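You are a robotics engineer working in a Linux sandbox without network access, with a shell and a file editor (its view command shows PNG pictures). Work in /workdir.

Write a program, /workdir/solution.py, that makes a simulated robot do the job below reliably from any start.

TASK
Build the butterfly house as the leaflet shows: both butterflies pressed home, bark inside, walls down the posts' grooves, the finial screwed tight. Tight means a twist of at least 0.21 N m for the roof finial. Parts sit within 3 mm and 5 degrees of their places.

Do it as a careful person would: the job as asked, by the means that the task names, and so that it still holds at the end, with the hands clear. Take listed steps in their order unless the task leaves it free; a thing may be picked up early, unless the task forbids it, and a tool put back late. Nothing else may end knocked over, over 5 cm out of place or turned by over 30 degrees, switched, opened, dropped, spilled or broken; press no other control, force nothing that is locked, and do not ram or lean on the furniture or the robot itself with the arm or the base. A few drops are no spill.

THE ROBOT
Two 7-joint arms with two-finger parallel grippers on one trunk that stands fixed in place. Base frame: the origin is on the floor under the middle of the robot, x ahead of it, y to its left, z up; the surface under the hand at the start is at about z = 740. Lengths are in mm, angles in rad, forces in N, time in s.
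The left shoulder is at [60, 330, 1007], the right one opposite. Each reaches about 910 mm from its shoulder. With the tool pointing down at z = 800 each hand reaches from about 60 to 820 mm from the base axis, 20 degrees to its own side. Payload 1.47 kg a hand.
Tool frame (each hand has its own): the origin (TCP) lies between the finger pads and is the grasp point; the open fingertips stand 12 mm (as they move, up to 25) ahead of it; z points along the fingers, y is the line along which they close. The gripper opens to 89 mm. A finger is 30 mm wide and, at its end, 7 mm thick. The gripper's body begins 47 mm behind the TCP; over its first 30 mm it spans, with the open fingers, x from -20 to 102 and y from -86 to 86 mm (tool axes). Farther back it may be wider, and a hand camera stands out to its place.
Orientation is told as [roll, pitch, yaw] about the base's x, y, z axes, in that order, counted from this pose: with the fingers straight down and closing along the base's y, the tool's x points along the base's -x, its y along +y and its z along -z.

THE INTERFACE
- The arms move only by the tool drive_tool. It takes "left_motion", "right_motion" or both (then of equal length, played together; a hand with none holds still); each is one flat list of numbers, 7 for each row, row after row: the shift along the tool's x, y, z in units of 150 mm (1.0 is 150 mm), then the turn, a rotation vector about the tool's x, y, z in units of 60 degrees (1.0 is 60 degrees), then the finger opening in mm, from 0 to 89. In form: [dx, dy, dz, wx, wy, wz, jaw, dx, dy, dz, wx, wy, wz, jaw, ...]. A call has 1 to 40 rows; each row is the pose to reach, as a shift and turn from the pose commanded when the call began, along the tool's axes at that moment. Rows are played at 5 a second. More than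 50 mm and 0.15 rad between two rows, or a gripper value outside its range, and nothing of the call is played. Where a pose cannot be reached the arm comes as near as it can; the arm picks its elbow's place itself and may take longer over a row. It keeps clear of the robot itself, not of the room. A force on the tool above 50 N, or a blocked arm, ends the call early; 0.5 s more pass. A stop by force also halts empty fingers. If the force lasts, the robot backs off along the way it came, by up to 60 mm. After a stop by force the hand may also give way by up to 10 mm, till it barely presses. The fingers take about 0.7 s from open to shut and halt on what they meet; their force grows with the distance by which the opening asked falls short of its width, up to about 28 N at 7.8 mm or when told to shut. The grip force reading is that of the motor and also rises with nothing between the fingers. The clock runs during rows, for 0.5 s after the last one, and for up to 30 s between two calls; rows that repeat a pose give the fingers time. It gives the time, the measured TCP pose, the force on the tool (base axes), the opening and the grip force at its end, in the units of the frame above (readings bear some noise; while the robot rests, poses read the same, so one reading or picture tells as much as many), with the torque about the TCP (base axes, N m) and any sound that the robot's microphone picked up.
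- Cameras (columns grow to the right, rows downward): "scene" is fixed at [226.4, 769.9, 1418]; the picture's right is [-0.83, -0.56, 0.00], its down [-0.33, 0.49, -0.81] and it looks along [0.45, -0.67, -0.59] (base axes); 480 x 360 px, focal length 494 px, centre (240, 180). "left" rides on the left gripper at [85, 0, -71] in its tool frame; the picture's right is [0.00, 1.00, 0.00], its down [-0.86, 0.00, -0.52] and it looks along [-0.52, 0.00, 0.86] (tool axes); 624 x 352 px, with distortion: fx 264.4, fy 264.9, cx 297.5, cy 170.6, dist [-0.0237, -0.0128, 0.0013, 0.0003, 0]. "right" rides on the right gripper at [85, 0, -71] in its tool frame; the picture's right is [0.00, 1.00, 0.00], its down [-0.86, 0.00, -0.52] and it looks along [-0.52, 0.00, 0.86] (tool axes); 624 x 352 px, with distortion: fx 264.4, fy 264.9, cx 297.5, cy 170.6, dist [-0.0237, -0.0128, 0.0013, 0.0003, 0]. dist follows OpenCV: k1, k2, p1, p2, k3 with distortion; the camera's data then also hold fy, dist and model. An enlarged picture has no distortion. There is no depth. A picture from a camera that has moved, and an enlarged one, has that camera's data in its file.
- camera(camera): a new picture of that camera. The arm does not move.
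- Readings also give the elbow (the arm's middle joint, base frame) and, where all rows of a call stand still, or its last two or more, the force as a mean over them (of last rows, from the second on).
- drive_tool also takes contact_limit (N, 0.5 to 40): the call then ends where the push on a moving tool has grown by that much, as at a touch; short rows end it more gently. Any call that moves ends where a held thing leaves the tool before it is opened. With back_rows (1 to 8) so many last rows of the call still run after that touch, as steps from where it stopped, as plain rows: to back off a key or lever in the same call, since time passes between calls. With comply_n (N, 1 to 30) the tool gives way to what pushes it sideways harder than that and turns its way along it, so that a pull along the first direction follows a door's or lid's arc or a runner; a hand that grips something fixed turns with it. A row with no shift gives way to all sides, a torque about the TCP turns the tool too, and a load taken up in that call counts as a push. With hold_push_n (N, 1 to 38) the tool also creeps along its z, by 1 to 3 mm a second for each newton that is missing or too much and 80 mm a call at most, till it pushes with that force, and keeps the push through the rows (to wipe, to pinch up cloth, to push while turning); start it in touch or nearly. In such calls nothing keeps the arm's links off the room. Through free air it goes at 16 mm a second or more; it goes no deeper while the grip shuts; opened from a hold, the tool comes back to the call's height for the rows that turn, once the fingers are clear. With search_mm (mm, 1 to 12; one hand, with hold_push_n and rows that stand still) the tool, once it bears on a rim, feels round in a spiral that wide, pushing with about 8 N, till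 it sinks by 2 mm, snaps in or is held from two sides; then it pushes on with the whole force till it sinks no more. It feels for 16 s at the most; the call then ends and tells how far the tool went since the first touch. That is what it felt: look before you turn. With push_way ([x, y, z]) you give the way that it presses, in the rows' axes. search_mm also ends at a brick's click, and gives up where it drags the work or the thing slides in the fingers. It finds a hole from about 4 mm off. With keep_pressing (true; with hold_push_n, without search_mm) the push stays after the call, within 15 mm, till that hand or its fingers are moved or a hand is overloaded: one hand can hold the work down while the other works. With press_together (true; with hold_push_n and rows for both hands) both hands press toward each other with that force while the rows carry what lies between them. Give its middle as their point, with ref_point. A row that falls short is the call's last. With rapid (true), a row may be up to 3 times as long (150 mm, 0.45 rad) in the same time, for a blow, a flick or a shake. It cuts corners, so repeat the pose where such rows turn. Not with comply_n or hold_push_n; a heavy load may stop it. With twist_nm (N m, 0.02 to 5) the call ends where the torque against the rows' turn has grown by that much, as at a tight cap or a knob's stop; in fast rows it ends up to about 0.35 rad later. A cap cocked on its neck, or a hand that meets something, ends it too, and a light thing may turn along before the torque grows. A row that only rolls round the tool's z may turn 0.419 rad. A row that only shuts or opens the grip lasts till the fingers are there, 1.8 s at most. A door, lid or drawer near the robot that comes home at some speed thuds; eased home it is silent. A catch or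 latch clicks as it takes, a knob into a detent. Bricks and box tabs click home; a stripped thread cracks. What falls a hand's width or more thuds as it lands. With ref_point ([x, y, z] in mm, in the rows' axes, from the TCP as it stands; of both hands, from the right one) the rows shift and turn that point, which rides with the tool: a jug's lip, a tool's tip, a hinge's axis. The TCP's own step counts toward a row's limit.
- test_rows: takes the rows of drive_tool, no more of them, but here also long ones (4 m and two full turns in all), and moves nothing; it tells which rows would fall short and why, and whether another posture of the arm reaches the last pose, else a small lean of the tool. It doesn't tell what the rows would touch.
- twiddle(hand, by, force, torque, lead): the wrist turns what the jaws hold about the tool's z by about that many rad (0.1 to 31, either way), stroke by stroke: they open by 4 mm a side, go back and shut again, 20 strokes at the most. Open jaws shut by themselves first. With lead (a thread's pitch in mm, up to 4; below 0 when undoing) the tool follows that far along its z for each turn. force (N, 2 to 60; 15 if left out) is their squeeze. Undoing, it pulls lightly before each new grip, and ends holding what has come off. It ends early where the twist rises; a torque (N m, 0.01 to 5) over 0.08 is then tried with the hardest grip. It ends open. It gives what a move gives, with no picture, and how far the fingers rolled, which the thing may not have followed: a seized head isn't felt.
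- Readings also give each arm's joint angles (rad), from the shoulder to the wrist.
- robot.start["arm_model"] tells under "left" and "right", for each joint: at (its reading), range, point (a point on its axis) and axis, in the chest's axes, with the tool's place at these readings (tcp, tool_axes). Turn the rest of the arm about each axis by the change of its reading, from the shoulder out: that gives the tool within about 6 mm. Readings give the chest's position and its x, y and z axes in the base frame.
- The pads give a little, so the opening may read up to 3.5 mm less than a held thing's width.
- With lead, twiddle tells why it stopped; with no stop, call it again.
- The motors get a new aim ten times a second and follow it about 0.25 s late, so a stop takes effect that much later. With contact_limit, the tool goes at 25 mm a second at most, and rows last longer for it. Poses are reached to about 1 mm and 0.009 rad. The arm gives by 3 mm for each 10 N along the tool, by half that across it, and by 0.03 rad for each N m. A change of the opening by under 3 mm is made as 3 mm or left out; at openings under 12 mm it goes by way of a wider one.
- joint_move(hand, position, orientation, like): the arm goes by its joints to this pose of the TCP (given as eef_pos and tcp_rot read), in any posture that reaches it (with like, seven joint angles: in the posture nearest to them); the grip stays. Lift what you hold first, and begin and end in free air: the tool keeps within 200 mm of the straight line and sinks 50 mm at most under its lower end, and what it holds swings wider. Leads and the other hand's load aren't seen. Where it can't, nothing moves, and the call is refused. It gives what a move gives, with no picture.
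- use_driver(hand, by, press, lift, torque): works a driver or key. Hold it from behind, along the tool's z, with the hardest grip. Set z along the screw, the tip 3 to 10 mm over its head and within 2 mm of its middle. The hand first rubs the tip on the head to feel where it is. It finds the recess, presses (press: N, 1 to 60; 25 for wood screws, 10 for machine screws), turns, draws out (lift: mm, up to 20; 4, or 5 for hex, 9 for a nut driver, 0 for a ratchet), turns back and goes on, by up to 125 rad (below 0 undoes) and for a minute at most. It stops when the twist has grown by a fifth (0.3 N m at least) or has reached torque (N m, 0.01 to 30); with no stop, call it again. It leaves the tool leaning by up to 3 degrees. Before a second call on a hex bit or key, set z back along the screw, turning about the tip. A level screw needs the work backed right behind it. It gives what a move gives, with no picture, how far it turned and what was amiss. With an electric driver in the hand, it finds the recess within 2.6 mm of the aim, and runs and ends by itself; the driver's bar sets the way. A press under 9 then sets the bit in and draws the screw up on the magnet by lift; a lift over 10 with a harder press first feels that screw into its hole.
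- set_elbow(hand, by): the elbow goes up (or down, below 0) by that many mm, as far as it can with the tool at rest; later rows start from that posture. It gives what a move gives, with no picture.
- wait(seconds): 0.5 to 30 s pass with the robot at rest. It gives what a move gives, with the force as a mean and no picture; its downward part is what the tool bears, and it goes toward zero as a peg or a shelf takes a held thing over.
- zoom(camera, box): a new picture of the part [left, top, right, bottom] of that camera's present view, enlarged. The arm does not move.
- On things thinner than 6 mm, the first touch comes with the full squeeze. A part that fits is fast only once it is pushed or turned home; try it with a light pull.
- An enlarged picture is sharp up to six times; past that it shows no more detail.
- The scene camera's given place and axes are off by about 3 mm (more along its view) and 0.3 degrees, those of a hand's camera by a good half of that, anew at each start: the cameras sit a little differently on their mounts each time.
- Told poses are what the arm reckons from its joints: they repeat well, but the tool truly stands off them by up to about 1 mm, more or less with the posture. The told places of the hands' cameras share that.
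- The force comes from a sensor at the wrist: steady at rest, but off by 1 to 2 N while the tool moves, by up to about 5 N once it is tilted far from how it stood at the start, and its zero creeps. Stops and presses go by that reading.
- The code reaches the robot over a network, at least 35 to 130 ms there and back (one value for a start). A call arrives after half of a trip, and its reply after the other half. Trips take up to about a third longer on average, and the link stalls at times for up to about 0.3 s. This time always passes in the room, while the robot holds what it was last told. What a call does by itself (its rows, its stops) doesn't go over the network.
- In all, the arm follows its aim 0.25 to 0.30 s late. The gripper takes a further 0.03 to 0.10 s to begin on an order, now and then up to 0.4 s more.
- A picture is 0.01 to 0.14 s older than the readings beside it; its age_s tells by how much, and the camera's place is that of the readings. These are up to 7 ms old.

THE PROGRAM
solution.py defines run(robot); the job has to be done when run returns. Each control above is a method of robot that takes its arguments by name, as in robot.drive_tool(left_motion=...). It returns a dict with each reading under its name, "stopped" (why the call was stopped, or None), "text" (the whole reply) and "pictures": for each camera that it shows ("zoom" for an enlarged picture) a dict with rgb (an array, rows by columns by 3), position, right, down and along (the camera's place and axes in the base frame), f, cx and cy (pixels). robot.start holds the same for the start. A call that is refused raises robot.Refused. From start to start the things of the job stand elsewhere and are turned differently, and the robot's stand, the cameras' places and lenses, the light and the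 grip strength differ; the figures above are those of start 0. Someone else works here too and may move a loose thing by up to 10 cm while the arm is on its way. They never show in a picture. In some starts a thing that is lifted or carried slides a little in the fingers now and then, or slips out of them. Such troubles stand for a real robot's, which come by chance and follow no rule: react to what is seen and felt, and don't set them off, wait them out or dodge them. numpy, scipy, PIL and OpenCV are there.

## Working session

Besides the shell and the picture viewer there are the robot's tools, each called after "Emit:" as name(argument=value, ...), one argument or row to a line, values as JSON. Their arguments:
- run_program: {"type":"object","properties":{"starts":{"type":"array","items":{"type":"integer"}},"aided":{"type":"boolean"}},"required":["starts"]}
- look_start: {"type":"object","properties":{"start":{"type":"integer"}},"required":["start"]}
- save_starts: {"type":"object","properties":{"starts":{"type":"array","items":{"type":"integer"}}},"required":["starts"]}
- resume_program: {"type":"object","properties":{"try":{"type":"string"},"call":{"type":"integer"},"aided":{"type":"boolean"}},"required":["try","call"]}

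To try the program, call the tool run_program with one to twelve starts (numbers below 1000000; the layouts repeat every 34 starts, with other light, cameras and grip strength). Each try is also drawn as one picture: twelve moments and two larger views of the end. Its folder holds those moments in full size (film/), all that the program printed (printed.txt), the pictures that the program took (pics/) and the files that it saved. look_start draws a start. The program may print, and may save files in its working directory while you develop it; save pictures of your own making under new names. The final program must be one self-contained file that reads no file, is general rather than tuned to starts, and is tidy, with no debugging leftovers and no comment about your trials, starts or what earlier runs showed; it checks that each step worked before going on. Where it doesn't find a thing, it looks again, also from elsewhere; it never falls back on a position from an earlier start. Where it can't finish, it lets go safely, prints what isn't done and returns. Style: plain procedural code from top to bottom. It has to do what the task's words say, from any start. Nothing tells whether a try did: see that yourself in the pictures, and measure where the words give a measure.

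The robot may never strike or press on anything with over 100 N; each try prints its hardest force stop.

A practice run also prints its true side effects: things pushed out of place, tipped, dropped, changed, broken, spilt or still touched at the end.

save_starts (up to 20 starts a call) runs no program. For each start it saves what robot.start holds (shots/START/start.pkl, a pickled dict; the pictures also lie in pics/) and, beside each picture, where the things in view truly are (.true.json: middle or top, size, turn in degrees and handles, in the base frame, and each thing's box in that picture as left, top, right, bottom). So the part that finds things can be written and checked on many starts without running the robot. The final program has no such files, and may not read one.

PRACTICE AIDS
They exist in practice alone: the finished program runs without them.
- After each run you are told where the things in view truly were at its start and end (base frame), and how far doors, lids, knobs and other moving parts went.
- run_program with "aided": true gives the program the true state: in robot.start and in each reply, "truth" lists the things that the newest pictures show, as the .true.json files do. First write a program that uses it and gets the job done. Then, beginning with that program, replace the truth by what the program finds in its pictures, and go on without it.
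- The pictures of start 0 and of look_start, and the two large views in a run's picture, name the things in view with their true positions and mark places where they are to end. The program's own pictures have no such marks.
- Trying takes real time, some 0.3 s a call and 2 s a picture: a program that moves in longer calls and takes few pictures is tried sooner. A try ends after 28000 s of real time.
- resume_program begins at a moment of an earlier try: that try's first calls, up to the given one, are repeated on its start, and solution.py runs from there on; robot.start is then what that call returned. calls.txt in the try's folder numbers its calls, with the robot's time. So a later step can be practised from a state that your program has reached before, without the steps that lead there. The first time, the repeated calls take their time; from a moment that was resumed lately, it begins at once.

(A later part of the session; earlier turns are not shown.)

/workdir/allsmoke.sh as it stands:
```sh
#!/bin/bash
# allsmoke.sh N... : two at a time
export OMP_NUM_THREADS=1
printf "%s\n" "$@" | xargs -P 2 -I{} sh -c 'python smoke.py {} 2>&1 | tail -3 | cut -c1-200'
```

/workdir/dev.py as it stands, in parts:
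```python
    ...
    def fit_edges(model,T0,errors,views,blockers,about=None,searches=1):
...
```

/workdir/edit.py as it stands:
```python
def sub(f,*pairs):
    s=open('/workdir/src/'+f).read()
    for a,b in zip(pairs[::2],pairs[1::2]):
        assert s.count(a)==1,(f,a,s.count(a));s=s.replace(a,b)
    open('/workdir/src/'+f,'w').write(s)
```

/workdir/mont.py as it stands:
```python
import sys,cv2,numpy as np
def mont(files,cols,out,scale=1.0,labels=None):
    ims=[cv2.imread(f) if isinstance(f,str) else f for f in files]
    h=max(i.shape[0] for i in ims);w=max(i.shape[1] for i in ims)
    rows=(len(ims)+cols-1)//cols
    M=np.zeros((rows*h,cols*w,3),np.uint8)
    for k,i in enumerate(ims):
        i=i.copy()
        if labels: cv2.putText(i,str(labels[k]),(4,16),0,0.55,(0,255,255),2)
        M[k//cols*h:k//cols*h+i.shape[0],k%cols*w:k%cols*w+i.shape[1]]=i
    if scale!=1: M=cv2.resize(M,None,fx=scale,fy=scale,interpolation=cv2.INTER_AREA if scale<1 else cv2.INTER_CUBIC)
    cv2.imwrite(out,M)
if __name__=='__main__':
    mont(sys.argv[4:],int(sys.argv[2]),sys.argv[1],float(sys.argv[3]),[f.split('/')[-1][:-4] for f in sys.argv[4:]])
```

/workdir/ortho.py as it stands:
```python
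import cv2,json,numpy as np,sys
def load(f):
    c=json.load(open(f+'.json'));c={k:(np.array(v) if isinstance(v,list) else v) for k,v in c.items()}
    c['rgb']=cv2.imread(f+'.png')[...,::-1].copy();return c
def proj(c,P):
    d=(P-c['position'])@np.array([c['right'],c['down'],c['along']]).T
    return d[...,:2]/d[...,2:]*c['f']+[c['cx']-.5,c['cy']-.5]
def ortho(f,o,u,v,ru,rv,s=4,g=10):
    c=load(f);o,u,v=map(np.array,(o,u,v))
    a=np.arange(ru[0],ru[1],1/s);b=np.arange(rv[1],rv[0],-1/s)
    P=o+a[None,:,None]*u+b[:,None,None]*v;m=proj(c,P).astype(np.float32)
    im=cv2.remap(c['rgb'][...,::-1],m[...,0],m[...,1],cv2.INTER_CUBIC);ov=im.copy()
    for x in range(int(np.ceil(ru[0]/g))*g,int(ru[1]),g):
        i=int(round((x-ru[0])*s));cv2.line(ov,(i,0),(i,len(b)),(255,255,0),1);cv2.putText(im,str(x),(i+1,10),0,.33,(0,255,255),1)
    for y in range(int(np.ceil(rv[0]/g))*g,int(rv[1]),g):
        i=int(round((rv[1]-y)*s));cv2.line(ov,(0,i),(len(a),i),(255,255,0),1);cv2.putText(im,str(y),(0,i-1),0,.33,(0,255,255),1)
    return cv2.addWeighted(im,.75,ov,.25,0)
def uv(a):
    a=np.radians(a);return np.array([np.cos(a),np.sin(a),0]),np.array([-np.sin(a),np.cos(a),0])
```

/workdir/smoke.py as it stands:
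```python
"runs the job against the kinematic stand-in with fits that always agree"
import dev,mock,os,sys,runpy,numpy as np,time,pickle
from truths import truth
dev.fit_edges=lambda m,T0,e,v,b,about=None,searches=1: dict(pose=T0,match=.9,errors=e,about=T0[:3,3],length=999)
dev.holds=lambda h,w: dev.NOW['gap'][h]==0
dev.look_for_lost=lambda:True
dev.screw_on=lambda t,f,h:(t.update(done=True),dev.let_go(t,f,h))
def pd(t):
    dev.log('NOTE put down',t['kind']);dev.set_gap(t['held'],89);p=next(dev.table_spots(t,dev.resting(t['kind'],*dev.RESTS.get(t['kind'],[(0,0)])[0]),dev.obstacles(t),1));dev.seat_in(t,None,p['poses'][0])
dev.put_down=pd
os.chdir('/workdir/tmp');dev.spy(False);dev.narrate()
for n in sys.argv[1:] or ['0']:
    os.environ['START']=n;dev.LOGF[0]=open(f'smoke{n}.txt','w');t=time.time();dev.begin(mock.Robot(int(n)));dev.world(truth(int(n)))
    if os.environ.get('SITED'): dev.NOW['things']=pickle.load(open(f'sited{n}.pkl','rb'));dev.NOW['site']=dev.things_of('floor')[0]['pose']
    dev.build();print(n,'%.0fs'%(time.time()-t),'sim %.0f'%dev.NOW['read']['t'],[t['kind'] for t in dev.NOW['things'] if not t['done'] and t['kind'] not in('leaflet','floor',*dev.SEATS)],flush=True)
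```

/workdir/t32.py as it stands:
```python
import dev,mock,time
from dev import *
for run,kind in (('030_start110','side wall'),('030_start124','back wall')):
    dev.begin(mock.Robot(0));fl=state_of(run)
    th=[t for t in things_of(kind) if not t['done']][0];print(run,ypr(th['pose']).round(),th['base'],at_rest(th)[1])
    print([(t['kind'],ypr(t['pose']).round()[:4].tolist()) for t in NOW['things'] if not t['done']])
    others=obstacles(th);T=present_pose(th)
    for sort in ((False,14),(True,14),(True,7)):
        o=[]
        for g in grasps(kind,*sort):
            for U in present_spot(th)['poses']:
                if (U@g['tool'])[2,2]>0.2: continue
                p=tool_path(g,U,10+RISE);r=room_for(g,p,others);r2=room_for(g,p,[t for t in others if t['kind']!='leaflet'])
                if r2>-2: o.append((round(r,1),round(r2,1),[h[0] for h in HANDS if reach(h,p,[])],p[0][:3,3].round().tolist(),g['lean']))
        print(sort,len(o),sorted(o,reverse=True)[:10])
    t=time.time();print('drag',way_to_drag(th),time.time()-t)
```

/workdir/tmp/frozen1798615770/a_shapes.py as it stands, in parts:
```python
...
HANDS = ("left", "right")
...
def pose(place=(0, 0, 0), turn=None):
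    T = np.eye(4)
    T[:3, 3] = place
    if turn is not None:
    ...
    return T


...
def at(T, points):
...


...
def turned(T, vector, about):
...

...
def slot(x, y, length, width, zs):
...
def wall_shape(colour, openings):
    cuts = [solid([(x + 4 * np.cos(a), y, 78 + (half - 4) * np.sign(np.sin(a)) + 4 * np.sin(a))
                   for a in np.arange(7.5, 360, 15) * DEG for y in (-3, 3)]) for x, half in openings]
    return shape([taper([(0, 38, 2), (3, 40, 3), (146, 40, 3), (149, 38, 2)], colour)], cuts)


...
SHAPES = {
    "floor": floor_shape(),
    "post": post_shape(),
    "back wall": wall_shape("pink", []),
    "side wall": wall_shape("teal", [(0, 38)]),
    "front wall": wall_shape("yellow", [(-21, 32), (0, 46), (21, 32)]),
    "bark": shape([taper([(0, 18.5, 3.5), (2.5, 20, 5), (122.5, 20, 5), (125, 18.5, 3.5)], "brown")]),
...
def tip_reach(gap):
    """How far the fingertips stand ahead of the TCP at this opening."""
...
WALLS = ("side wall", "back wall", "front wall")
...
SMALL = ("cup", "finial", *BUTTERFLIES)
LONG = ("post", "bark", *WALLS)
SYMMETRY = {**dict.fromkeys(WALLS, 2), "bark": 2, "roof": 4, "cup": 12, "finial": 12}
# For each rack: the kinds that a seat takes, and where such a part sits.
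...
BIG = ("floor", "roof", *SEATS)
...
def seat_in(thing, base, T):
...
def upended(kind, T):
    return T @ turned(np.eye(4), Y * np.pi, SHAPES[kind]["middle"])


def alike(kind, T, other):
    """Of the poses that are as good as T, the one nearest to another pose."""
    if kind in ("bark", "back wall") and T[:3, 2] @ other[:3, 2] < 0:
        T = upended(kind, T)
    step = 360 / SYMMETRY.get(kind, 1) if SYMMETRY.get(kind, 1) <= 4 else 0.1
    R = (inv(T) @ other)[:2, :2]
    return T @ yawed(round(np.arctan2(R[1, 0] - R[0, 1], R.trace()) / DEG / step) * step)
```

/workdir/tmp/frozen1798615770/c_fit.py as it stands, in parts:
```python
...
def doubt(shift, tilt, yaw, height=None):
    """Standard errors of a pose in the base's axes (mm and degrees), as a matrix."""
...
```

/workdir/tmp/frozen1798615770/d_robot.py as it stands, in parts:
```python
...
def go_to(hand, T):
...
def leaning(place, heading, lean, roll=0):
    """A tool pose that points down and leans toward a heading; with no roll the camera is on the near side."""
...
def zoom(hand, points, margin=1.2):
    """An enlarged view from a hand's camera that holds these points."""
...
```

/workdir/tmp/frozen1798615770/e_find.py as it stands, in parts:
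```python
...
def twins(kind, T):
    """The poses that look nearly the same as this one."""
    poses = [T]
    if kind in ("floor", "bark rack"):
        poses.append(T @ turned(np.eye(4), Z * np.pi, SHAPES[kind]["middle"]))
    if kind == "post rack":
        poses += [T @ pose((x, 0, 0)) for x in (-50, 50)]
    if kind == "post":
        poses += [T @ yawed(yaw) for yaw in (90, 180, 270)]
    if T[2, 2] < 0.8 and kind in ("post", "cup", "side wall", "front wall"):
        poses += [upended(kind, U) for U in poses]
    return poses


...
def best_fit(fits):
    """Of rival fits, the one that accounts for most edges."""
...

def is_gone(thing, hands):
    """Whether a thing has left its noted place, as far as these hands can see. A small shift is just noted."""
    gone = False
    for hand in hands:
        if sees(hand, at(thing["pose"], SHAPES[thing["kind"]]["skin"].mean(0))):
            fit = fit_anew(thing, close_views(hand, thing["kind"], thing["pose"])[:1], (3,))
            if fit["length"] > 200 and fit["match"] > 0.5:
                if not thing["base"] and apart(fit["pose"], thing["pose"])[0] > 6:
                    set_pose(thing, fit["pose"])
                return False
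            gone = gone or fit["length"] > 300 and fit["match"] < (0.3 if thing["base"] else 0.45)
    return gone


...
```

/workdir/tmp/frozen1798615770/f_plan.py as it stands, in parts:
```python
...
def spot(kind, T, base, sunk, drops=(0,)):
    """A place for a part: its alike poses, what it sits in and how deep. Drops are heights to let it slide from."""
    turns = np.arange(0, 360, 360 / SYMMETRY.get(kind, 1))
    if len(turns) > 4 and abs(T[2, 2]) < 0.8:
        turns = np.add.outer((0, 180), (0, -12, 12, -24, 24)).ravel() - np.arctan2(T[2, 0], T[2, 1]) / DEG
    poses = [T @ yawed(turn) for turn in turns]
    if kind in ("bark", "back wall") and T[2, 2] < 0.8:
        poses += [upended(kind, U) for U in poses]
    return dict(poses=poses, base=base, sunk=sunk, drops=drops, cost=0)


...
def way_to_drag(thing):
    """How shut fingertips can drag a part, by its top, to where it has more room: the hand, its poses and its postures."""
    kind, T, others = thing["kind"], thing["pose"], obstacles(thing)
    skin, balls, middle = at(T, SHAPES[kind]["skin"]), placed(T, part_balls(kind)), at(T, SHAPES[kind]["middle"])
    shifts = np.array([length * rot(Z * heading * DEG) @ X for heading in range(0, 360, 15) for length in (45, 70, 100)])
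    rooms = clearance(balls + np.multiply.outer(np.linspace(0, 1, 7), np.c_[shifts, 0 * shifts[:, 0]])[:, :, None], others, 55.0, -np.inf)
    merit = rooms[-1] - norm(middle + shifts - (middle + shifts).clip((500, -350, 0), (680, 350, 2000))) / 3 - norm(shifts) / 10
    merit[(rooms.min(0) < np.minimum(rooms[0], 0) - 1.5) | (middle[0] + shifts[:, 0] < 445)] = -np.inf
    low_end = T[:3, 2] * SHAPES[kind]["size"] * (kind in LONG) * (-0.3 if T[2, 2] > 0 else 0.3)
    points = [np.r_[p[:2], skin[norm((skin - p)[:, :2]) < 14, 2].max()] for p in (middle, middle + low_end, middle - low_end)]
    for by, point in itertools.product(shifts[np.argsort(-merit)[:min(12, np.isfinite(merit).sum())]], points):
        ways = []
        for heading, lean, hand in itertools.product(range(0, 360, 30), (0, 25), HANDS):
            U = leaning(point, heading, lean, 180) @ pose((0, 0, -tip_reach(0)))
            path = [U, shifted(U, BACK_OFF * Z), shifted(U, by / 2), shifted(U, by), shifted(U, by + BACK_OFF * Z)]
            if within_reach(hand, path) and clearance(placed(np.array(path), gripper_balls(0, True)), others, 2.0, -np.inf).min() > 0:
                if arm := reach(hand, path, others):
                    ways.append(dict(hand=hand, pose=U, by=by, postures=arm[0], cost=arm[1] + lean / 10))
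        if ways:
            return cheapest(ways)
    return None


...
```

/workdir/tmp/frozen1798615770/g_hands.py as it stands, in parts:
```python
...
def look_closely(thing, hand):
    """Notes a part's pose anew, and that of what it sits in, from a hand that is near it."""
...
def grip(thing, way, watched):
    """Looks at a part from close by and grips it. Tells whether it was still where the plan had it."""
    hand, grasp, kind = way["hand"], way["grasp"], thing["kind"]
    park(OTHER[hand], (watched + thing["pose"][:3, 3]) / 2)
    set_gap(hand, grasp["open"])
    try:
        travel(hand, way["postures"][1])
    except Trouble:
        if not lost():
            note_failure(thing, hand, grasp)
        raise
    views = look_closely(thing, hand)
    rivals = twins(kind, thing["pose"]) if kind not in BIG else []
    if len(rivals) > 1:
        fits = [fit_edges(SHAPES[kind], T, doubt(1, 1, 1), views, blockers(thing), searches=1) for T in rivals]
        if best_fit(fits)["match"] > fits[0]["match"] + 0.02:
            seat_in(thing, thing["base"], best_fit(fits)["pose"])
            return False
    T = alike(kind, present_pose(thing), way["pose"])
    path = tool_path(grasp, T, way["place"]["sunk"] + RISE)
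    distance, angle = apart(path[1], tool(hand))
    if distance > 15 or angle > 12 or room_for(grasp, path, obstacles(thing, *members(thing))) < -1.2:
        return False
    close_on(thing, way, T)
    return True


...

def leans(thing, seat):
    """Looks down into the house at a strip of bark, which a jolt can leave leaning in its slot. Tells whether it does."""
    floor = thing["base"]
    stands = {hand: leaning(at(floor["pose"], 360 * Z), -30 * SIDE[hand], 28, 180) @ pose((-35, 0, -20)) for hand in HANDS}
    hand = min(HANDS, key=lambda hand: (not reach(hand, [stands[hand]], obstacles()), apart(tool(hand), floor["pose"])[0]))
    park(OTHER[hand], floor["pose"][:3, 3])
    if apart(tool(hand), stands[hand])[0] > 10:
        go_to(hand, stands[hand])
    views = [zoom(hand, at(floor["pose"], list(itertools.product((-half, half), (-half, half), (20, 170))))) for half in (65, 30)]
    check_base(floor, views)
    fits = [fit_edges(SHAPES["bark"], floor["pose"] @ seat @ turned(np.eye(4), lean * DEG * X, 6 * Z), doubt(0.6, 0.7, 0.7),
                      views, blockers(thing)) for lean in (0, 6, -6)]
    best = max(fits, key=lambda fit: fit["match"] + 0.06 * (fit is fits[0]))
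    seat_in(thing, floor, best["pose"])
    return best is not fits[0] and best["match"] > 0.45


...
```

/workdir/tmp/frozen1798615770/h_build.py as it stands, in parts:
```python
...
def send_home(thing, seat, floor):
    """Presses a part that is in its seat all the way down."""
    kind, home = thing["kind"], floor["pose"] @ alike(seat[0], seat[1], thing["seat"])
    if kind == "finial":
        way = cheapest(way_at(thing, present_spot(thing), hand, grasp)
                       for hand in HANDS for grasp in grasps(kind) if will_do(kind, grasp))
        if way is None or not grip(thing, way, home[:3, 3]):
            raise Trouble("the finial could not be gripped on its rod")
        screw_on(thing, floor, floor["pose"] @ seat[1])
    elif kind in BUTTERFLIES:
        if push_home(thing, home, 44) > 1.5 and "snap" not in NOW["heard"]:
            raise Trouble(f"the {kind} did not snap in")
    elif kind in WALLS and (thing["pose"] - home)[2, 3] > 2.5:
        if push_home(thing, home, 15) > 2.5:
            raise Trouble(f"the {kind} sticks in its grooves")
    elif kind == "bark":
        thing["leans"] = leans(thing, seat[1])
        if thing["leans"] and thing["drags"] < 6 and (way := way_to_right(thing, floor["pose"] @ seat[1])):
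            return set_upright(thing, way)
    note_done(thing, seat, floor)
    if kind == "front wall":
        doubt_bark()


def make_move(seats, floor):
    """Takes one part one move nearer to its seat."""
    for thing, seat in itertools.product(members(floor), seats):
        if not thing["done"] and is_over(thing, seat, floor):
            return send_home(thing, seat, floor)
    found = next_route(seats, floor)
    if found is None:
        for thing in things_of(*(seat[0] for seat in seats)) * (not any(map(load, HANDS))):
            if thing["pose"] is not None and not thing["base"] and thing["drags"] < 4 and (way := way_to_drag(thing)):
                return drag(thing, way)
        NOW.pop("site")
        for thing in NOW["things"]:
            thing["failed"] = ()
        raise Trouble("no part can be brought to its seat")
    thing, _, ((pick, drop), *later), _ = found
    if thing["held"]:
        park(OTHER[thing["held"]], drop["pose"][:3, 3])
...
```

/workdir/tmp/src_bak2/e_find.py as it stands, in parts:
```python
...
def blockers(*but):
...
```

```bash
cd /workdir && cp -r src tmp/src_bak11 && cat > e1.py <<'EOF'
from edit import sub
sub('a_shapes.py',
"""(x + 4 * np.cos(a), y, 78 + (half - 4) * np.sign(np.sin(a)) + 4 * np.sin(a))""",
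"""(x + 4.5 * np.cos(a), y, 74.5 + (half - 4.5) * np.sign(np.sin(a)) + 4.5 * np.sin(a))""",
"""[(0, 38)]),""","""[(0, 40)]),""",
"""[(-21, 32), (0, 46), (21, 32)]""","""[(-21, 35), (0, 50), (21, 35)]""",
"""LONG = ("post", "bark", *WALLS)
""","""REVERSIBLE = ("bark", *WALLS)
LONG = ("post", *REVERSIBLE)
""",
"""SYMMETRY = {**dict.fromkeys(WALLS, 2), "bark": 2, "roof": 4,""","""SYMMETRY = {**dict.fromkeys(REVERSIBLE, 2), "roof": 4,""",
"""    return T @ turned(np.eye(4), Y * np.pi, SHAPES[kind]["middle"])
""","""    body = SHAPES[kind]["solids"][0]
    return T @ turned(np.eye(4), Y * np.pi, (body["low"] + body["high"]) / 2)
""",
"""    if kind in ("bark", "back wall") and T[:3, 2] @ other[:3, 2] < 0:""","""    if kind in REVERSIBLE and T[:3, 2] @ other[:3, 2] < 0:""")
sub('e_find.py',
"""kind in ("post", "cup", "side wall", "front wall"):""","""kind in ("post", "cup"):""",
'''def is_gone(thing, hands):''','''def is_as_noted(thing, views):
    """Whether a part is turned as noted and not like one of its twins. The pose of a better twin is noted."""
    kind = thing["kind"]
    rivals = twins(kind, thing["pose"]) if kind not in BIG else []
    fits = [fit_edges(SHAPES[kind], T, doubt(1, 1, 1), views, blockers(thing), searches=1) for T in rivals if len(rivals) > 1]
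    if fits and best_fit(fits)["match"] > fits[0]["match"] + 0.02:
        seat_in(thing, thing["base"], best_fit(fits)["pose"])
        return False
    return True


def is_gone(thing, hands):''')
sub('f_plan.py',
"""    if kind in ("bark", "back wall") and T[2, 2] < 0.8:""","""    if kind in REVERSIBLE and T[2, 2] < 0.8:""",
"""itertools.product(range(0, 360, 30), (0, 25), HANDS):
            U = leaning(point, heading, lean, 180) @ pose((0, 0, -tip_reach(0)))""",
"""itertools.product(range(0, 360, 30), (0, 25, 45), HANDS):
            U = leaning(point, heading, lean, 180) @ pose((13 * bool(lean), 0, -tip_reach(0)))""")
sub('g_hands.py',
"""    views = look_closely(thing, hand)
    rivals = twins(kind, thing["pose"]) if kind not in BIG else []
    if len(rivals) > 1:
        fits = [fit_edges(SHAPES[kind], T, doubt(1, 1, 1), views, blockers(thing), searches=1) for T in rivals]
        if best_fit(fits)["match"] > fits[0]["match"] + 0.02:
            seat_in(thing, thing["base"], best_fit(fits)["pose"])
            return False
""","""    if not is_as_noted(thing, look_closely(thing, hand)):
        return False
""",
'''def leans(thing, seat):
    """Looks down into the house at a strip of bark, which a jolt can leave leaning in its slot. Tells whether it does."""
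    floor = thing["base"]
    stands''','''def look_down(floor):
    """Takes a hand to where its camera looks down into the house. Returns that hand."""
    stands''',
'''        go_to(hand, stands[hand])
    views = [zoom(hand, at(floor["pose"], list(''','''        go_to(hand, stands[hand])
    return hand


def leans(thing, seat):
    """Looks at a strip of bark in the house, which a jolt can leave leaning in its slot. Tells whether it does."""
    floor = thing["base"]
    hand = look_down(floor)
    views = [zoom(hand, at(floor["pose"], list(''')
sub('h_build.py',
'''    elif kind == "bark":
        thing["leans"]''','''    elif kind == "post" and thing["was"] is not None:
        if not is_as_noted(thing, look_closely(thing, look_down(floor))):
            return
    elif kind == "bark":
        thing["leans"]''',
'''thing["drags"] < 4 and''','''thing["drags"] < 6 and''')
EOF
python e1.py && export OMP_NUM_THREADS=1 && python t32.py; sed -n 1,200p dev.py
```

```text
030_start110 [899.  75. 742. -82.   0.  90.] None True
[('leaflet', [868.0, 0.0, 740.0, 0.0]), ('floor', [549.0, 29.0, 739.0, -89.0]), ('wall rack', [756.0, 224.0, 738.0, -62.0]), ('front wall', [735.0, 156.0, 744.0, -62.0]), ('side wall', [899.0, 75.0, 742.0, -82.0]), ('bark rack', [481.0, -280.0, 740.0, -85.0]), ('post rack', [521.0, 221.0, 738.0, 91.0]), ('roof', [700.0, -240.0, 740.0, 97.0]), ('finial', [454.0, -94.0, 752.0, 17.0])]
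(False, 14) 8 [(np.float64(0.5), np.float64(0.5), [], [801.0, 62.0, 757.0], 90), (np.float64(0.5), np.float64(0.5), [], [801.0, 62.0, 757.0], 90), (np.float64(-1.9), np.float64(0.5), [], [850.0, 68.0, 757.0], 90), (np.float64(-19.2), np.float64(0.5), [], [879.0, 72.0, 757.0], 90), (np.float64(-35.6), np.float64(0.5), [], [850.0, 68.0, 757.0], 90), (np.float64(-53.7), np.float64(0.4), [], [886.0, 73.0, 760.0], 70), (np.float64(-61.3), np.float64(0.5), [], [879.0, 72.0, 757.0], 90), (np.float64(-88.4), np.float64(0.4), [], [886.0, 73.0, 760.0], 70)]
(True, 14) 52 [(np.float64(0.5), np.float64(0.5), [], [848.0, 68.0, 760.0], 70), (np.float64(0.5), np.float64(0.5), [], [848.0, 68.0, 760.0], 70), (np.float64(0.5), np.float64(0.5), [], [839.0, 67.0, 757.0], 90), (np.float64(0.5), np.float64(0.5), [], [833.0, 66.0, 760.0], 110), (np.float64(0.5), np.float64(0.5), [], [833.0, 66.0, 760.0], 110), (np.float64(0.5), np.float64(0.5), [], [833.0, 66.0, 757.0], 90), (np.float64(0.5), np.float64(0.5), [], [827.0, 65.0, 760.0], 70), (np.float64(0.5), np.float64(0.5), [], [827.0, 65.0, 760.0], 70), (np.float64(0.5), np.float64(0.5), [], [818.0, 64.0, 760.0], 110), (np.float64(0.5), np.float64(0.5), [], [818.0, 64.0, 757.0], 90)]
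(True, 7) 54 [(np.float64(0.5), np.float64(0.5), [], [848.0, 68.0, 760.0], 70), (np.float64(0.5), np.float64(0.5), [], [848.0, 68.0, 760.0], 70), (np.float64(0.5), np.float64(0.5), [], [839.0, 67.0, 757.0], 90), (np.float64(0.5), np.float64(0.5), [], [833.0, 66.0, 760.0], 110), (np.float64(0.5), np.float64(0.5), [], [833.0, 66.0, 760.0], 110), (np.float64(0.5), np.float64(0.5), [], [833.0, 66.0, 757.0], 90), (np.float64(0.5), np.float64(0.5), [], [827.0, 65.0, 760.0], 70), (np.float64(0.5), np.float64(0.5), [], [827.0, 65.0, 760.0], 70), (np.float64(0.5), np.float64(0.5), [], [818.0, 64.0, 760.0], 110), (np.float64(0.5), np.float64(0.5), [], [818.0, 64.0, 757.0], 90)]
drag {'hand': 'right', 'pose': array([[  0.35,   0.87,   0.35, 770.89],
       [  0.61,  -0.5 ,   0.61,  51.15],
       [  0.71,   0.  ,  -0.71, 772.56],
       [  0.  ,   0.  ,   0.  ,   1.  ]]), 'by': array([-49.5, -49.5,   0. ]), 'postures': array([[-0.12,  1.5 ,  1.08,  1.05, -0.9 ,  0.44, -0.46],
       [-0.16,  1.39,  1.11,  1.11, -0.88,  0.5 , -0.42],
       [-0.25,  1.42,  1.04,  1.28, -0.95,  0.35, -0.38],
       [-0.36,  1.35,  1.  ,  1.46, -0.99,  0.28, -0.31],
       [-0.4 ,  1.25,  1.08,  1.51, -0.95,  0.35, -0.29]]), 'cost': np.float64(5.355469259194268)} 0.30495381355285645
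030_start124 [783. 255. 764.  23.  -0.  90.] None False
[('leaflet', [868.0, 0.0, 740.0, 0.0]), ('floor', [532.0, 12.0, 740.0, 90.0]), ('wall rack', [792.0, 252.0, 738.0, -69.0]), ('front wall', [761.0, 186.0, 745.0, -69.0]), ('back wall', [783.0, 255.0, 764.0, 23.0]), ('bark rack', [510.0, -256.0, 739.0, -90.0]), ('post rack', [614.0, 276.0, 739.0, 98.0]), ('roof', [721.0, -326.0, 740.0, 43.0]), ('finial', [568.0, -393.0, 755.0, 9.0])]
(False, 14) 6 [(np.float64(-4.5), np.float64(6.0), [], [835.0, 131.0, 781.0], 70), (np.float64(-4.5), np.float64(6.0), [], [835.0, 131.0, 781.0], 70), (np.float64(-14.8), np.float64(6.0), [], [835.0, 132.0, 773.0], 60), (np.float64(-14.8), np.float64(6.0), [], [835.0, 132.0, 773.0], 60), (np.float64(-30.9), np.float64(6.0), [], [836.0, 129.0, 771.0], 40), (np.float64(-39.1), np.float64(6.0), [], [836.0, 129.0, 769.0], 30)]
(True, 14) 20 [(np.float64(-0.3), np.float64(-0.3), [], [828.0, 149.0, 781.0], 70), (np.float64(-0.3), np.float64(-0.3), [], [828.0, 149.0, 781.0], 70), (np.float64(-3.1), np.float64(6.0), [], [834.0, 134.0, 781.0], 110), (np.float64(-3.1), np.float64(6.0), [], [834.0, 134.0, 781.0], 110), (np.float64(-3.3), np.float64(-1.6), [], [834.0, 135.0, 778.0], 90), (np.float64(-3.3), np.float64(-1.6), [], [834.0, 135.0, 778.0], 90), (np.float64(-5.1), np.float64(6.0), [], [836.0, 129.0, 781.0], 70), (np.float64(-5.1), np.float64(6.0), [], [836.0, 129.0, 781.0], 70), (np.float64(-7.4), np.float64(0.9), [], [832.0, 138.0, 770.0], 110), (np.float64(-7.4), np.float64(0.9), [], [832.0, 138.0, 770.0], 110)]
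(True, 7) 20 [(np.float64(-0.3), np.float64(-0.3), [], [828.0, 149.0, 781.0], 70), (np.float64(-0.3), np.float64(-0.3), [], [828.0, 149.0, 781.0], 70), (np.float64(-2.9), np.float64(6.0), [], [834.0, 134.0, 781.0], 110), (np.float64(-2.9), np.float64(6.0), [], [834.0, 134.0, 781.0], 110), (np.float64(-2.9), np.float64(-1.6), [], [834.0, 135.0, 778.0], 90), (np.float64(-2.9), np.float64(-1.6), [], [834.0, 135.0, 778.0], 90), (np.float64(-5.0), np.float64(6.0), [], [836.0, 129.0, 781.0], 70), (np.float64(-5.0), np.float64(6.0), [], [836.0, 129.0, 781.0], 70), (np.float64(-7.3), np.float64(0.9), [], [832.0, 138.0, 770.0], 110), (np.float64(-7.3), np.float64(0.9), [], [832.0, 138.0, 770.0], 110)]
drag {'hand': 'left', 'pose': array([[  0.35,  -0.87,   0.35, 787.94],
       [ -0.61,  -0.5 ,  -0.61, 240.74],
       [  0.71,   0.  ,  -0.71, 794.18],
       [  0.  ,   0.  ,   0.  ,   1.  ]]), 'by': array([-11.65,  43.47,   0.  ]), 'postures': array([[-0.33,  1.  ,  0.47,  1.35,  0.6 ,  0.6 , -1.63],
       [-0.33,  0.88,  0.46,  1.36,  0.59,  0.67, -1.56],
       [-0.37,  0.98,  0.47,  1.37,  0.6 ,  0.62, -1.66],
       [-0.42,  0.97,  0.48,  1.39,  0.6 ,  0.64, -1.69],
       [-0.42,  0.85,  0.47,  1.41,  0.6 ,  0.71, -1.62]]), 'cost': np.float64(4.691429384979061)} 0.0605320930480957
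import sys,os,json,time
sys.path.insert(0,'/workdir')
import glob as _g
for _f in sorted(_g.glob(os.environ.get('SRC','/workdir/src')+'/*.py')): exec(compile(open(_f).read(),_f,'exec'))
from ortho import load as load_pic
from mont import mont
np.set_printoptions(precision=2,suppress=True,linewidth=170)
def V(f,corr=(0,0,0)):
    c=load_pic(f);return make_view(c,tuple(np.round(c['position']/3)),corr)
def draw(view,items,blockers=[],scale=1,im=None):
    im=cv2.resize(view['rgb'][...,::-1],None,fx=scale,fy=scale,interpolation=cv2.INTER_CUBIC) if im is None else im
    for model,T in items:
        p,px,n,l=visible_edges(model,T,view,blockers+view['blockers'],most=900)
        if not len(p): continue
        w,s=edge_peaks(view,px,n,7);ok=(s*np.exp(-.5*(w/1.2)**2)).max(1)>.3
        for q,o in zip(px,ok): cv2.circle(im,tuple(np.rint(((q+.5)*scale-.5)*8).astype(int)),5,(0,255,0) if o else (255,0,255),-1,cv2.LINE_AA,3)
    return im
def ypr(T):
    return np.r_[T[:3,3],Rotation.from_matrix(T[:3,:3]).as_euler('ZYX')/DEG]
import pickle
SURV=[0,4,5,6,9,17,22,27,32]
def survey_data(s):
    vs,tr=pickle.load(open(f'/workdir/runs/011_start{s}/views.pkl','rb'))
    for v in vs:
        v['smooth']=cv2.GaussianBlur(v['rgb'].astype(np.float32),(0,0),0.7);v['blockers']=[(gripper_solids(round(v['gap']))[:-3],v['tool'],1.5)]
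    return vs,tr
def remount(v,corr):
    C=shifted(inv(v['from base']),inv(v['from base'])[:3,:3]@corr);return dict(v,eye=C[:3,3],**{'from base':inv(C)})
KIND={'butterfly house floor':'floor','grooved corner post':'post','plain back wall':'back wall','one-slot side wall':'side wall','three-slot front wall':'front wall','bark strip':'bark','butterfly house roof':'roof','copper nectar cup':'cup','roof finial':'finial','orange stem butterfly':'orange butterfly','blue stem butterfly':'blue butterfly'}
def true_pose(t):
    k=KIND[t['name']];c=np.array(t['centre'])
    mid={'floor':(0,-33,122),'post':(0,0,80.5),'bark':(0,0,62.5),'roof':(0,0,34.5),'cup':(0,0,14),'finial':(0,0,20)}.get(k,(0,0,74.5) if 'wall' in k else (0,2,29.5))
    R=rot(Z*(t['yaw']+(90 if k=='bark' else 0))*DEG)
    if 'butterfly' in k or t['tilt']>30: R=R@rot(X*t['tilt']*DEG)
    T=pose(c,R)@pose(-np.array(mid))
    if k in('floor','roof','cup') and t['tilt']==0 and abs(T[2,3]-740)<1.1: T[2,3]=740
    return k,T
@functools.cache
def tiles_of(s):
    vs,tr=survey_data(s);o={}
    for h in HANDS:
        c=mount_error([v for v in vs if v['hand']==h and v['tag']=='cal'][0])
        o[h]=[remount(v,c) for v in vs if v['hand']==h and v['tag'] in('full','tile','cal')]
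    return o,[true_pose(t) for t in tr]
def ortho_m(views,T,ru,rv,s=3,g=10):
    a=np.arange(ru[0],ru[1],1/s);b=np.arange(rv[1],rv[0],-1/s)
    P=at(T,np.stack(np.broadcast_arrays(a[None],b[:,None],0.),-1));im=np.zeros(P.shape[:2]+(3,),np.uint8)
    for v in sorted(views,key=lambda v:v['f']):
        px=project(v,P)[0];ok=in_picture(v,px);im[ok]=cv2.remap(v['rgb'][...,::-1],px.astype(np.float32),None,cv2.INTER_CUBIC)[ok]
    ov=im.copy()
    for x in range(int(np.ceil(ru[0]/g))*g,int(ru[1]),g):
        i=int(round((x-ru[0])*s));cv2.line(ov,(i,0),(i,len(b)),(255,255,0),1)
        if x%(2*g)==0: cv2.putText(im,str(x),(i+1,10),0,.33,(0,0,255),1)
    for y in range(int(np.ceil(rv[0]/g))*g,int(rv[1]),g):
        i=int(round((rv[1]-y)*s));cv2.line(ov,(0,i),(len(a),i),(255,255,0),1);cv2.putText(im,str(y),(0,i-1),0,.33,(0,0,255),1)
    return cv2.addWeighted(im,.75,ov,.25,0)
def true_racks(tr):
    W=[T for k,T in tr if 'wall' in k];P=[T for k,T in tr if k=='post'];B=sorted([T for k,T in tr if k=='bark'],key=lambda T:-T[1,3]);o={}
    F=[T for k,T in tr if k=='front wall'][0];Bk=[T for k,T in tr if k=='back wall'][0];d=(Bk-F)[:3,3]
    c=np.mean([T[:3,3] for T in W],0);o['wall rack']=yawed(np.arctan2(d[1],d[0])/DEG-np.arctan2(100,-104)/DEG,(*c[:2],740))
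    P=sorted(P,key=lambda T:T[1,3]);d=(P[-1]-P[0])[:3,3];c=np.mean([T[:3,3] for T in P],0);o['post rack']=yawed(np.arctan2(d[1],d[0])/DEG,(*c[:2],740))
    d=(B[1]-B[0])[:3,3];o['bark rack']=yawed(np.arctan2(d[1],d[0])/DEG,(*B[0][:2,3],740))@pose((91,0,0))
    return o
ALL=("leaflet","floor","wall rack","bark rack","post rack","roof","side wall","side wall","back wall","front wall","post","post","post","post","bark","bark","orange butterfly","blue butterfly","cup","finial")
def versus(thing,tr):
    "distance of the middle and angle to the nearest true pose"
    k=thing['kind'];c=[T for j,T in tr if j==k]
    if not c or thing['pose'] is None: return (0,0)
    m=SHAPES[k]['middle'];T=thing['pose'];U=min(c,key=lambda U:norm(at(U,m)-at(T,m)))
    n={'roof':4,'cup':72,'bark':2,'post rack':2,'wall rack':2}.get(k,2 if 'wall' in k else 1)
    return norm(at(U,m)-at(T,m)),(min(apart(U,T@yawed(360*i/n))[1] for i in range(n)) if k!='finial' else abs(np.arccos(T[2,2])-np.arccos(U[2,2]))/DEG)
def world(tr):
    "things from a truth list"
    NOW['things']=[];tr=[true_pose(t) for t in tr if t['name'] in KIND];R={}
    for k,T in true_racks(tr).items(): R[k]=add_thing(k);R[k]['pose']=T@pose((0,2.5,0)) if k=='wall rack' else T
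    add_thing('leaflet',pose((868,0,740)))
    for k,T in tr:
        t=add_thing(k);seat_in(t,R.get('wall rack' if k in WALLS else k+' rack'),T)
LOGF=[None]
def log(*a):
    if LOGF[0] is None: LOGF[0]=open('log.txt','w')
    print('%6.1f'%NOW['read']['t'],*a,file=LOGF[0],flush=True)
def start_no(): return int(os.path.basename(os.getcwd()).split('start')[1]) if 'start' in os.getcwd() else int(os.environ.get('START',0))
def status(h):
    r=NOW['read'];return f"{h[0]} at {ypr(tool(h))[:3].round(1)} gap {r[h+'_finger_gap']} f {r[h+'_ft_force']} m {r[h+'_moment']}"
STD=('t','text','pictures','truth','stopped','chest position','chest axes')
TRUTH={};COUNT=[0]
def spy(pictures=True):
    "log calls and fits; save overlays"
    g=globals();_order=g['order'];_fit=g['fit_edges']
    def order(control,**a):
        r=_order(control,**a);COUNT[0]+=1
        if r.get('truth'): TRUTH['now']=r['truth']
        if control!='zoom':
            h=a.get('hand') or ('left' if 'left_motion' in a else 'right' if 'right_motion' in a else TRUTH.get('hand','left'));TRUTH['hand']=h
            ex={k:v for k,v in r.items() if k not in STD and not k.startswith(('left_','right_','stopped')) and 'joints allow' not in k}
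            log('#%d'%COUNT[0],control[:5],{k:v for k,v in a.items() if 'motion' not in k and k not in('hand','position','orientation','like','push_way')} or '',status(h),(r.get('stopped') or '').split(':')[-1][:45],ex or '')
        return r
    def fit_edges(model,T0,errors,views,blockers,about=None,searches=1):
        f=_fit(model,T0,errors,views,blockers,about,searches);who=sys._getframe(1);name=who.f_code.co_name
        if name=='<listcomp>' or name=='<genexpr>': who=sys._getframe(2);name=who.f_code.co_name
        if name=='fit_anew': who=sys._getframe(2);name=who.f_code.co_name
        if name in('refit','refit_held','is_gone','side_view','let_go','leans'):
            th=who.f_locals.get('thing') or who.f_locals['base'];k=th['kind'];tr=[true_pose(t) for t in TRUTH.get('now',[]) if KIND.get(t['name'])==k];d=''
            if tr:
                m=SHAPES[k]['middle'];U=min((T for _,T in tr),key=lambda U:norm(at(U,m)-at(f['pose'],m)));d='vs truth %s'%(at(f['pose'],m)-at(U,m)).round(1)
            n=COUNT[0];log('   FIT',name,k,'m%.2f'%f['match'],'len%d'%f['length'],'moved %.1f mm %.1f deg'%apart(T0,f['pose']),ypr(f['pose']).round(1),'err',error_at(f,f['pose'][:3,3]).round(2),d)
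            if pictures:
                os.makedirs('fits',exist_ok=True)
                pickle.dump(dict(kind=k,T0=T0,fit=f,errors=errors,about=about,views=[{a:b for a,b in v.items() if a not in('smooth','shares','blockers')}|dict(bl=[(b[1],len(b[0])) for b in v['blockers']]) for v in views],things=[(t['kind'],t['pose'] if not t['held'] else tool(t['held'])@t['grip'],t is th,t['base'] is th) for t in NOW['things']]),open(f'fits/{n:04d}_{name}_{k.replace(" ","")}.pkl','wb'))
                cv2.imwrite(f'fits/{n:04d}_{name}_{k.replace(" ","")}.jpg',np.vstack([draw(v,[(model,f['pose'])],blockers) for v in views]),[1,85])
        return f
    g['order']=order;g['fit_edges']=fit_edges
def gauge():
    for h in HANDS:
        set_gap(h,89);e=mount_error(take_view(h,(130,200,470,352)));log('mount',h,e)
        if e is not None: NOW['mount'][h]=e

def sheet(run,names,cols=2,out='tmp/a.png',scale=1):
    "names: 'prefix:index' of overlay strips"
    ims=[]
    for n in names:
        n,_,i=n.partition(':');f=sorted(_g.glob(f'/workdir/runs/{run}/fits/*{n}*.jpg'))[0];im=cv2.imread(f);k=im.shape[0]//350
        ims+=[im[350*j:350*j+350] for j in ([int(c) for c in i] if i else range(k)) if j<k]
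    ims+=[ims[0]*0]*(-len(ims)%cols)
    im=np.vstack([np.hstack(ims[i:i+cols]) for i in range(0,len(ims),cols)]);cv2.imwrite('/workdir/'+out,cv2.resize(im,None,fx=scale,fy=scale,interpolation=cv2.INTER_AREA))
def rec(run,name):
    "a saved fit: kind, T0, fit, views, things"
    r=pickle.load(open(sorted(_g.glob(f'/workdir/runs/{run}/fits/*{name}*.pkl'))[0],'rb'))
    for v in r['views']:
        v['smooth']=cv2.GaussianBlur(v['rgb'].astype(np.float32),(0,0),0.7);v['blockers']=[(gripper_solids(round(v['gap']))[:-3],v['tool'],1.5)]+[(gripper_solids(40),T,2.) for T,n in v['bl'][1:2]]
    r['known']=[(SHAPES[k]['solids'],T,1.) for k,T,me,member in r['things'] if T is not None and not me and not member and k!='leaflet'];return r
def shrink(v,point,most=6):
    k=most/(v['f']/norm(point-v['eye']))
    if k>=1: return v
    w,h=int(624*k),int(350*k);k=w/624;rgb=cv2.resize(v['rgb'],None,fx=k,fy=k,interpolation=cv2.INTER_AREA)
    return dict(v,rgb=rgb,smooth=cv2.GaussianBlur(rgb.astype(np.float32),(0,0),0.7),f=v['f']*k,centre=(v['centre']+.5)*k-.5)
def narrate():
    "log the main events"
    g=globals()
    def wrap(name,before=None,after=None):
        f=g[name]
        def w(*a,**k):
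            if before: log(*before(*a))
            try: r=f(*a,**k)
            except Trouble as e:
                if name=='work_on': log('TROUBLE',e)
                raise
            except Exception:
                import traceback
                if name=='work_on': log('TROUBLE BUG',traceback.format_exc())
                raise
            if after: log(*after(r,*a))
            return r
        g[name]=w
    wrap('work_on');wrap('put_down',lambda t:('NOTE put down',t['kind']));wrap('push_home',None,lambda r,t,*a:('PUSHED',t['kind'],round(r,1),NOW['heard']));wrap('note_done',None,None)
    wrap('travel',None,lambda r,h,q:('   travelled, posture off %.2f'%np.abs(reading(h,'joint angles')-q).max(),));wrap('settle_in',None,lambda r,t,T:('NOTE found',t['kind'],ypr(T).round(),t['base'] and t['base']['kind'],'vs truth %.1f mm %.1f deg'%versus(t,[true_pose(x) for x in TRUTH.get('now',[]) if x['name'] in KIND])))
    wrap('take',lambda t,w,x:('MOVE',t['kind'],w['hand'],w['grasp']['lean'],w['grasp']['width'],ypr(t['pose']).round()),lambda r,*a:('took',) if r else('NOTE not taken',))
    wrap('lower',None,lambda r,t,w,T:('LEFT',r,((tool(w['hand'])@t['grip'])-T)[:3,3].round(1),w['place']['base'] and w['place']['base']['kind'],'drop',w['drop']))
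    wrap('let_go',None,lambda r,t,b,T:true_seats('') or ('SEAT',ypr(t['seat'] if b else t['pose']).round(1)) if t['pose'] is not None else('NOT SEEN',))
    wrap('rehearse',None,lambda r,f,T:('NOTE rehearse',ypr(T)[[0,1,3]].round(),r[0],[m[0]['kind'] for m in r[1]]))
    wrap('twist_taken',None,lambda r,h:('TWIDDLE twist %.3f'%r,));wrap('hold_down',lambda h,f:('NOTE hold down',h),lambda r,*a:('NOTE held',))
    wrap("hand_over",lambda t,o,w:("NOTE hand over",t["kind"],o["hand"],o["grasp"]["lean"],w["grasp"]["lean"],w["grasp"]["width"]),lambda r,*a:("NOTE handed",));wrap("leans",None,lambda r,t,s:true_seats('bark') or ("NOTE leans",r,ypr(t["seat"]).round(1)));wrap("set_upright",lambda t,w:("NOTE right",w["hand"],w["by"].round(1),round(w["cost"],1)));wrap("drag",lambda t,w:("NOTE drag",t["kind"],w["hand"],w["by"].round()));wrap("look_at_held",None,lambda r,t:("NOTE hangs",r,"%.1f mm %.1f deg"%apart(t["grip"],inv(t["grasp"]["tool"]))))
    wrap('lose',lambda t:('NOTE lost',t['kind']))
    _fw=g['find_way']
    def find_way(*a):
        r=_fw(*a)
        if r is None: pickle.dump(a,open(f'noway{start_no()}_{COUNT[0]}.pkl','wb'));log('NOTE no way',a[0],ypr(forward(a[0],a[1])[7]).round(),ypr(forward(a[0],a[2])[7]).round())
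        return r
    g['find_way']=find_way
def built(start,P,upto=7):
    "the world of a layout with the house built on a floor at P"
    from truths import truth
    world(truth(start%34));fl=things_of('floor')[0];fl['pose']=P;NOW['site']=P
    for step in STEPS[:upto]:
        for x in step:
            t=[t for t in things_of(x[0]) if not t['done']][0];set_pose(t,P@x[1]);note_done(t,x,fl)
    return fl
SEEN={}
def true_seats(tag):
    "log how far the parts in the house truly are from their seats"
    tr=[(t,*true_pose(t)) for t in TRUTH.get('now',[]) if t['name'] in KIND];F=[T for t,k,T in tr if k=='floor']
    if not F: return
    o=[]
    for i,(k,S,_) in enumerate(x for step in STEPS for x in step):
        m=(0,0,36) if k in BUTTERFLIES else SHAPES[k]['middle']
        c=[(at(inv(F[0]),t['centre'])-at(S,(0,2,29.5) if k in BUTTERFLIES else m),t['tilt']) for t,j,T in tr if j==k]
        if c:
            d,tilt=min(c,key=lambda c:norm(c[0]))
            if norm(d)<25: SEEN[i]=(k,d.round(1).tolist(),tilt,round(NOW['read']['t']))
            if 2.2<norm(d)<25 or norm(d)<25 and tilt>2: o.append(SEEN[i][:3])
    if o: log('TRUE',tag,o)
def verdict():
    for c in ('scene','left','right'): order('camera',camera=c);true_seats('end')
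    log('VERDICT seen',len(SEEN),'of 15; off:',[v for v in SEEN.values() if norm(np.array(v[1]))>2.2 or v[2]>2])
# ---- fault injection (practice only): the fingers are opened in the middle of a carry, to try the recovery
class GiveUp(BaseException): pass
def truth_of(kind,near=None):
    c=[t for t in TRUTH.get('now',[]) if KIND.get(t['name'])==kind]
    return [(np.round(t['centre']).astype(int).tolist(),'tilt',t['tilt'],'yaw',t['yaw']) for t in c]
```

```bash
cd /workdir && cat make.py; sed -n 200,300p dev.py; cat brief.sh seg.sh
```

```text
"make.py: the final file. make.py dev: the same with logging (a frozen copy of src)"
import sys,glob,shutil,os,time
if len(sys.argv)>1:
    d='/workdir/tmp/frozen%d'%time.time();shutil.copytree('/workdir/src',d)
    open('/workdir/solution.py','w').write("""import sys,os; sys.path.insert(0,'/workdir'); os.environ['SRC']='%s'
import dev as D
def run(robot):
    if 'left' not in robot.start.get('pictures',{}): robot.start['pictures']=D.pickle.load(open('/workdir/shots/%%d/start.pkl'%%(D.start_no()%%34),'rb'))['pictures']
    D.spy();D.narrate();%s;D.run(robot);D.verdict();D.log('NOTE end',[t['kind'] for t in D.NOW['things'] if not t['done']][5:])
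"""%(d,sys.argv[2] if len(sys.argv)>2 else "pass"))
else: open('/workdir/solution.py','w').write(''.join(open(f).read() for f in sorted(glob.glob('/workdir/src/*.py'))))
    return [(np.round(t['centre']).astype(int).tolist(),'tilt',t['tilt'],'yaw',t['yaw']) for t in c]
def snapshot():
    th=NOW['things'];idx=lambda b:next(i for i,t in enumerate(th) if t is b)
    return [dict({k:v for k,v in t.items() if k!='base'},base=None if t['base'] is None else idx(t['base'])) for t in th]
def restore(snap):
    NOW['things']=[dict(t) for t in snap]
    for t in NOW['things']: t['base']=None if t['base'] is None else NOW['things'][t['base']]
def save_case(tag):
    tiles={}
    for h in HANDS:
        tiles[h]=[]
        for x0,y0,w,hh in [(45,0,510,288)]+[(x,y,178,100) for x in (0,149,298,446) for y in (0,84,168,252)]:
            v=take_view(h,(x0,y0,x0+w,y0+hh));tiles[h].append(dict(jpg=cv2.imencode('.jpg',v['rgb'],[1,95])[1],**{k:v[k] for k in('f','centre','eye','from base')}))
    order('camera',camera='scene')
    pickle.dump(dict(things=snapshot(),tiles=tiles,truth=TRUTH.get('now'),now={k:NOW[k] for k in('mount','wood','gap','aim','gauged')},read={k:v for k,v in NOW['read'].items() if k not in('pictures','truth')}),open(f'case_{tag}.pkl','wb'))
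def inject(chance,seed=0,most=6,cases=True):
    g=globals();rng=np.random.default_rng(start_no()+1000*seed);S=dict(rows=None,n=0,case=False,notfound=0)
    _play,_carry,_find,_work=g['play'],g['carry'],g['find'],g['work_on']
    def carry(thing,way):
        k=thing['kind'];p=chance.get(k,chance.get('wall',0) if k in WALLS else chance.get('butterfly',0) if k in BUTTERFLIES else 0)
        d=norm((tool(way['hand'])-way['pose']@inv(thing['grip']))[:3,3])
        S['rows']=int(rng.uniform(0,1)*(d/20+6)) if rng.random()<p and S['n']<most and thing.get('drops',0)<1 else None
        try: return _carry(thing,way)
        finally: S['rows']=None
    def play(hand,poses,**o):
        th=load(hand)
        if S['rows'] is None or not th or sys._getframe(1).f_code.co_name!='travel': return _play(hand,poses,**o)
        if S['rows']>=len(poses): S['rows']-=len(poses);return _play(hand,poses,**o)
        k=S['rows'];S['rows']=None;S['n']+=1;S['case']=cases;th['drops']=th.get('drops',0)+1
        part=list(poses[:k+3]);gaps=[0]*k+[min(89,th['grasp']['width']+12)]*3
        rows=[float(v) for T,gp in zip(part,gaps) for s in [inv(NOW['aim'][hand])@T] for v in (*s[:3,3]/150,*rotvec(s)/(60*DEG),gp)]
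        order('drive_tool',**{hand+'_motion':rows});NOW['aim'][hand]=tool(hand);set_gap(hand,min(89,th['grasp']['width']+12));order('wait',seconds=2);set_gap(hand,0)
        r=order('camera',camera='scene');cv2.imwrite(f'drop{S["n"]}.jpg',order('zoom',camera='scene',box=[60.,20.,420.,290.])['pictures']['zoom']['rgb'][...,::-1])
        log('NOTE DROP',S['n'],th['kind'],'from',at(tool(hand)@th['grip'],SHAPES[th['kind']]['middle']).round(),'truth',truth_of(th['kind']));true_seats('drop')
        return False
    def find(thing,views,*a):
        if S['case']: S['case']=False;save_case(S['n'])
        return _find(thing,views,*a)
    def work_on(seats,floor,troubles):
        if troubles>=7 or S['notfound']>=2:
            S['notfound']=0;th=next((t for t in lost()+NOW['things'] if t['kind'] in [s[0] for s in seats] and not t['done'] and (t['pose'] is None or t.get('drops'))),None) or next(t for t in NOW['things'] if t['kind'] in [s[0] for s in seats] and not t['done'])
            order('camera',camera='scene');log('NOTE GIVE UP',th['kind'],truth_of(th['kind']));raise GiveUp(th)
        try: r=_work(seats,floor,troubles);S['notfound']=0;return r
        except Trouble as e: S['notfound']=(S['notfound']+1)*str(e).startswith('not found');raise
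    _build=g['build']
    def build():
        while True:
            try: return _build()
            except GiveUp as e:
                th=e.args[0]
                if th['kind'] in('floor','post','roof','finial'): return
                if th['held']: put_down(th)
                step=next(s for s in STEPS if any(x[0]==th['kind'] for x in s));x=next(x for x in open_seats(step,things_of('floor')[0]) if x[0]==th['kind'])
                step[:]=[y for y in step if y is not x];th['drops']=9
                NOW['things']=[t for t in NOW['things'] if t is not th or t['pose'] is not None]
    g.update(play=play,carry=carry,find=find,work_on=work_on,build=build)
def state_of(run,name=''):
    "the noted things as they were at the last saved fit (with this prefix)"
    r=pickle.load(open(sorted(_g.glob(f'/workdir/runs/{run}/fits/{name}*.pkl'))[-1],'rb'));NOW['things']=[]
    for k,T,me,member in r['things']: add_thing(k,T)
    for t in NOW['things']:
        if t['kind'] not in ('leaflet','floor',*SEATS) and t['pose'] is not None:
            settle_in(t,t['pose']);t['done']=bool(t['base']) and t['base']['kind']=='floor'
    return things_of('floor')[0]
#!/bin/bash
# brief.sh RUNPREFIX : troubles and verdicts
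for d in runs/$1_start*; do echo "== $d $(tail -1 $d/log.txt | cut -c1-60)"; grep -E "TROUBLE|VERDICT|TWIDDLE|put down|thud|crack" $d/log.txt | sed -E "s/ f \[.*m \[[^]]*\]//; s/TROUBLE //; s/ +/ /g" | cut -c1-${2:-170} | head -${3:-14}; done
#!/bin/bash
sed -E 's/ m \[[^]]*\]//; s/the force on the tool changed by as much as/STOP/; s/\{.contact_limit.: ([0-9])\}/c\1/; s/ err \[[^]]*\]//; s/ +/ /g' runs/$1/log.txt | awk -v a=$2 -v b=$3 '$1>=a && $1<=b' | cut -c1-${4:-150}
```

```bash
cd /workdir && export OMP_NUM_THREADS=1 && bash allsmoke.sh 0 1 2 3 2>&1 | tail -12
```

```text
0 47s sim 488 []
1 112s sim 567 []
2 66s sim 544 []
3 51s sim 481 []
```

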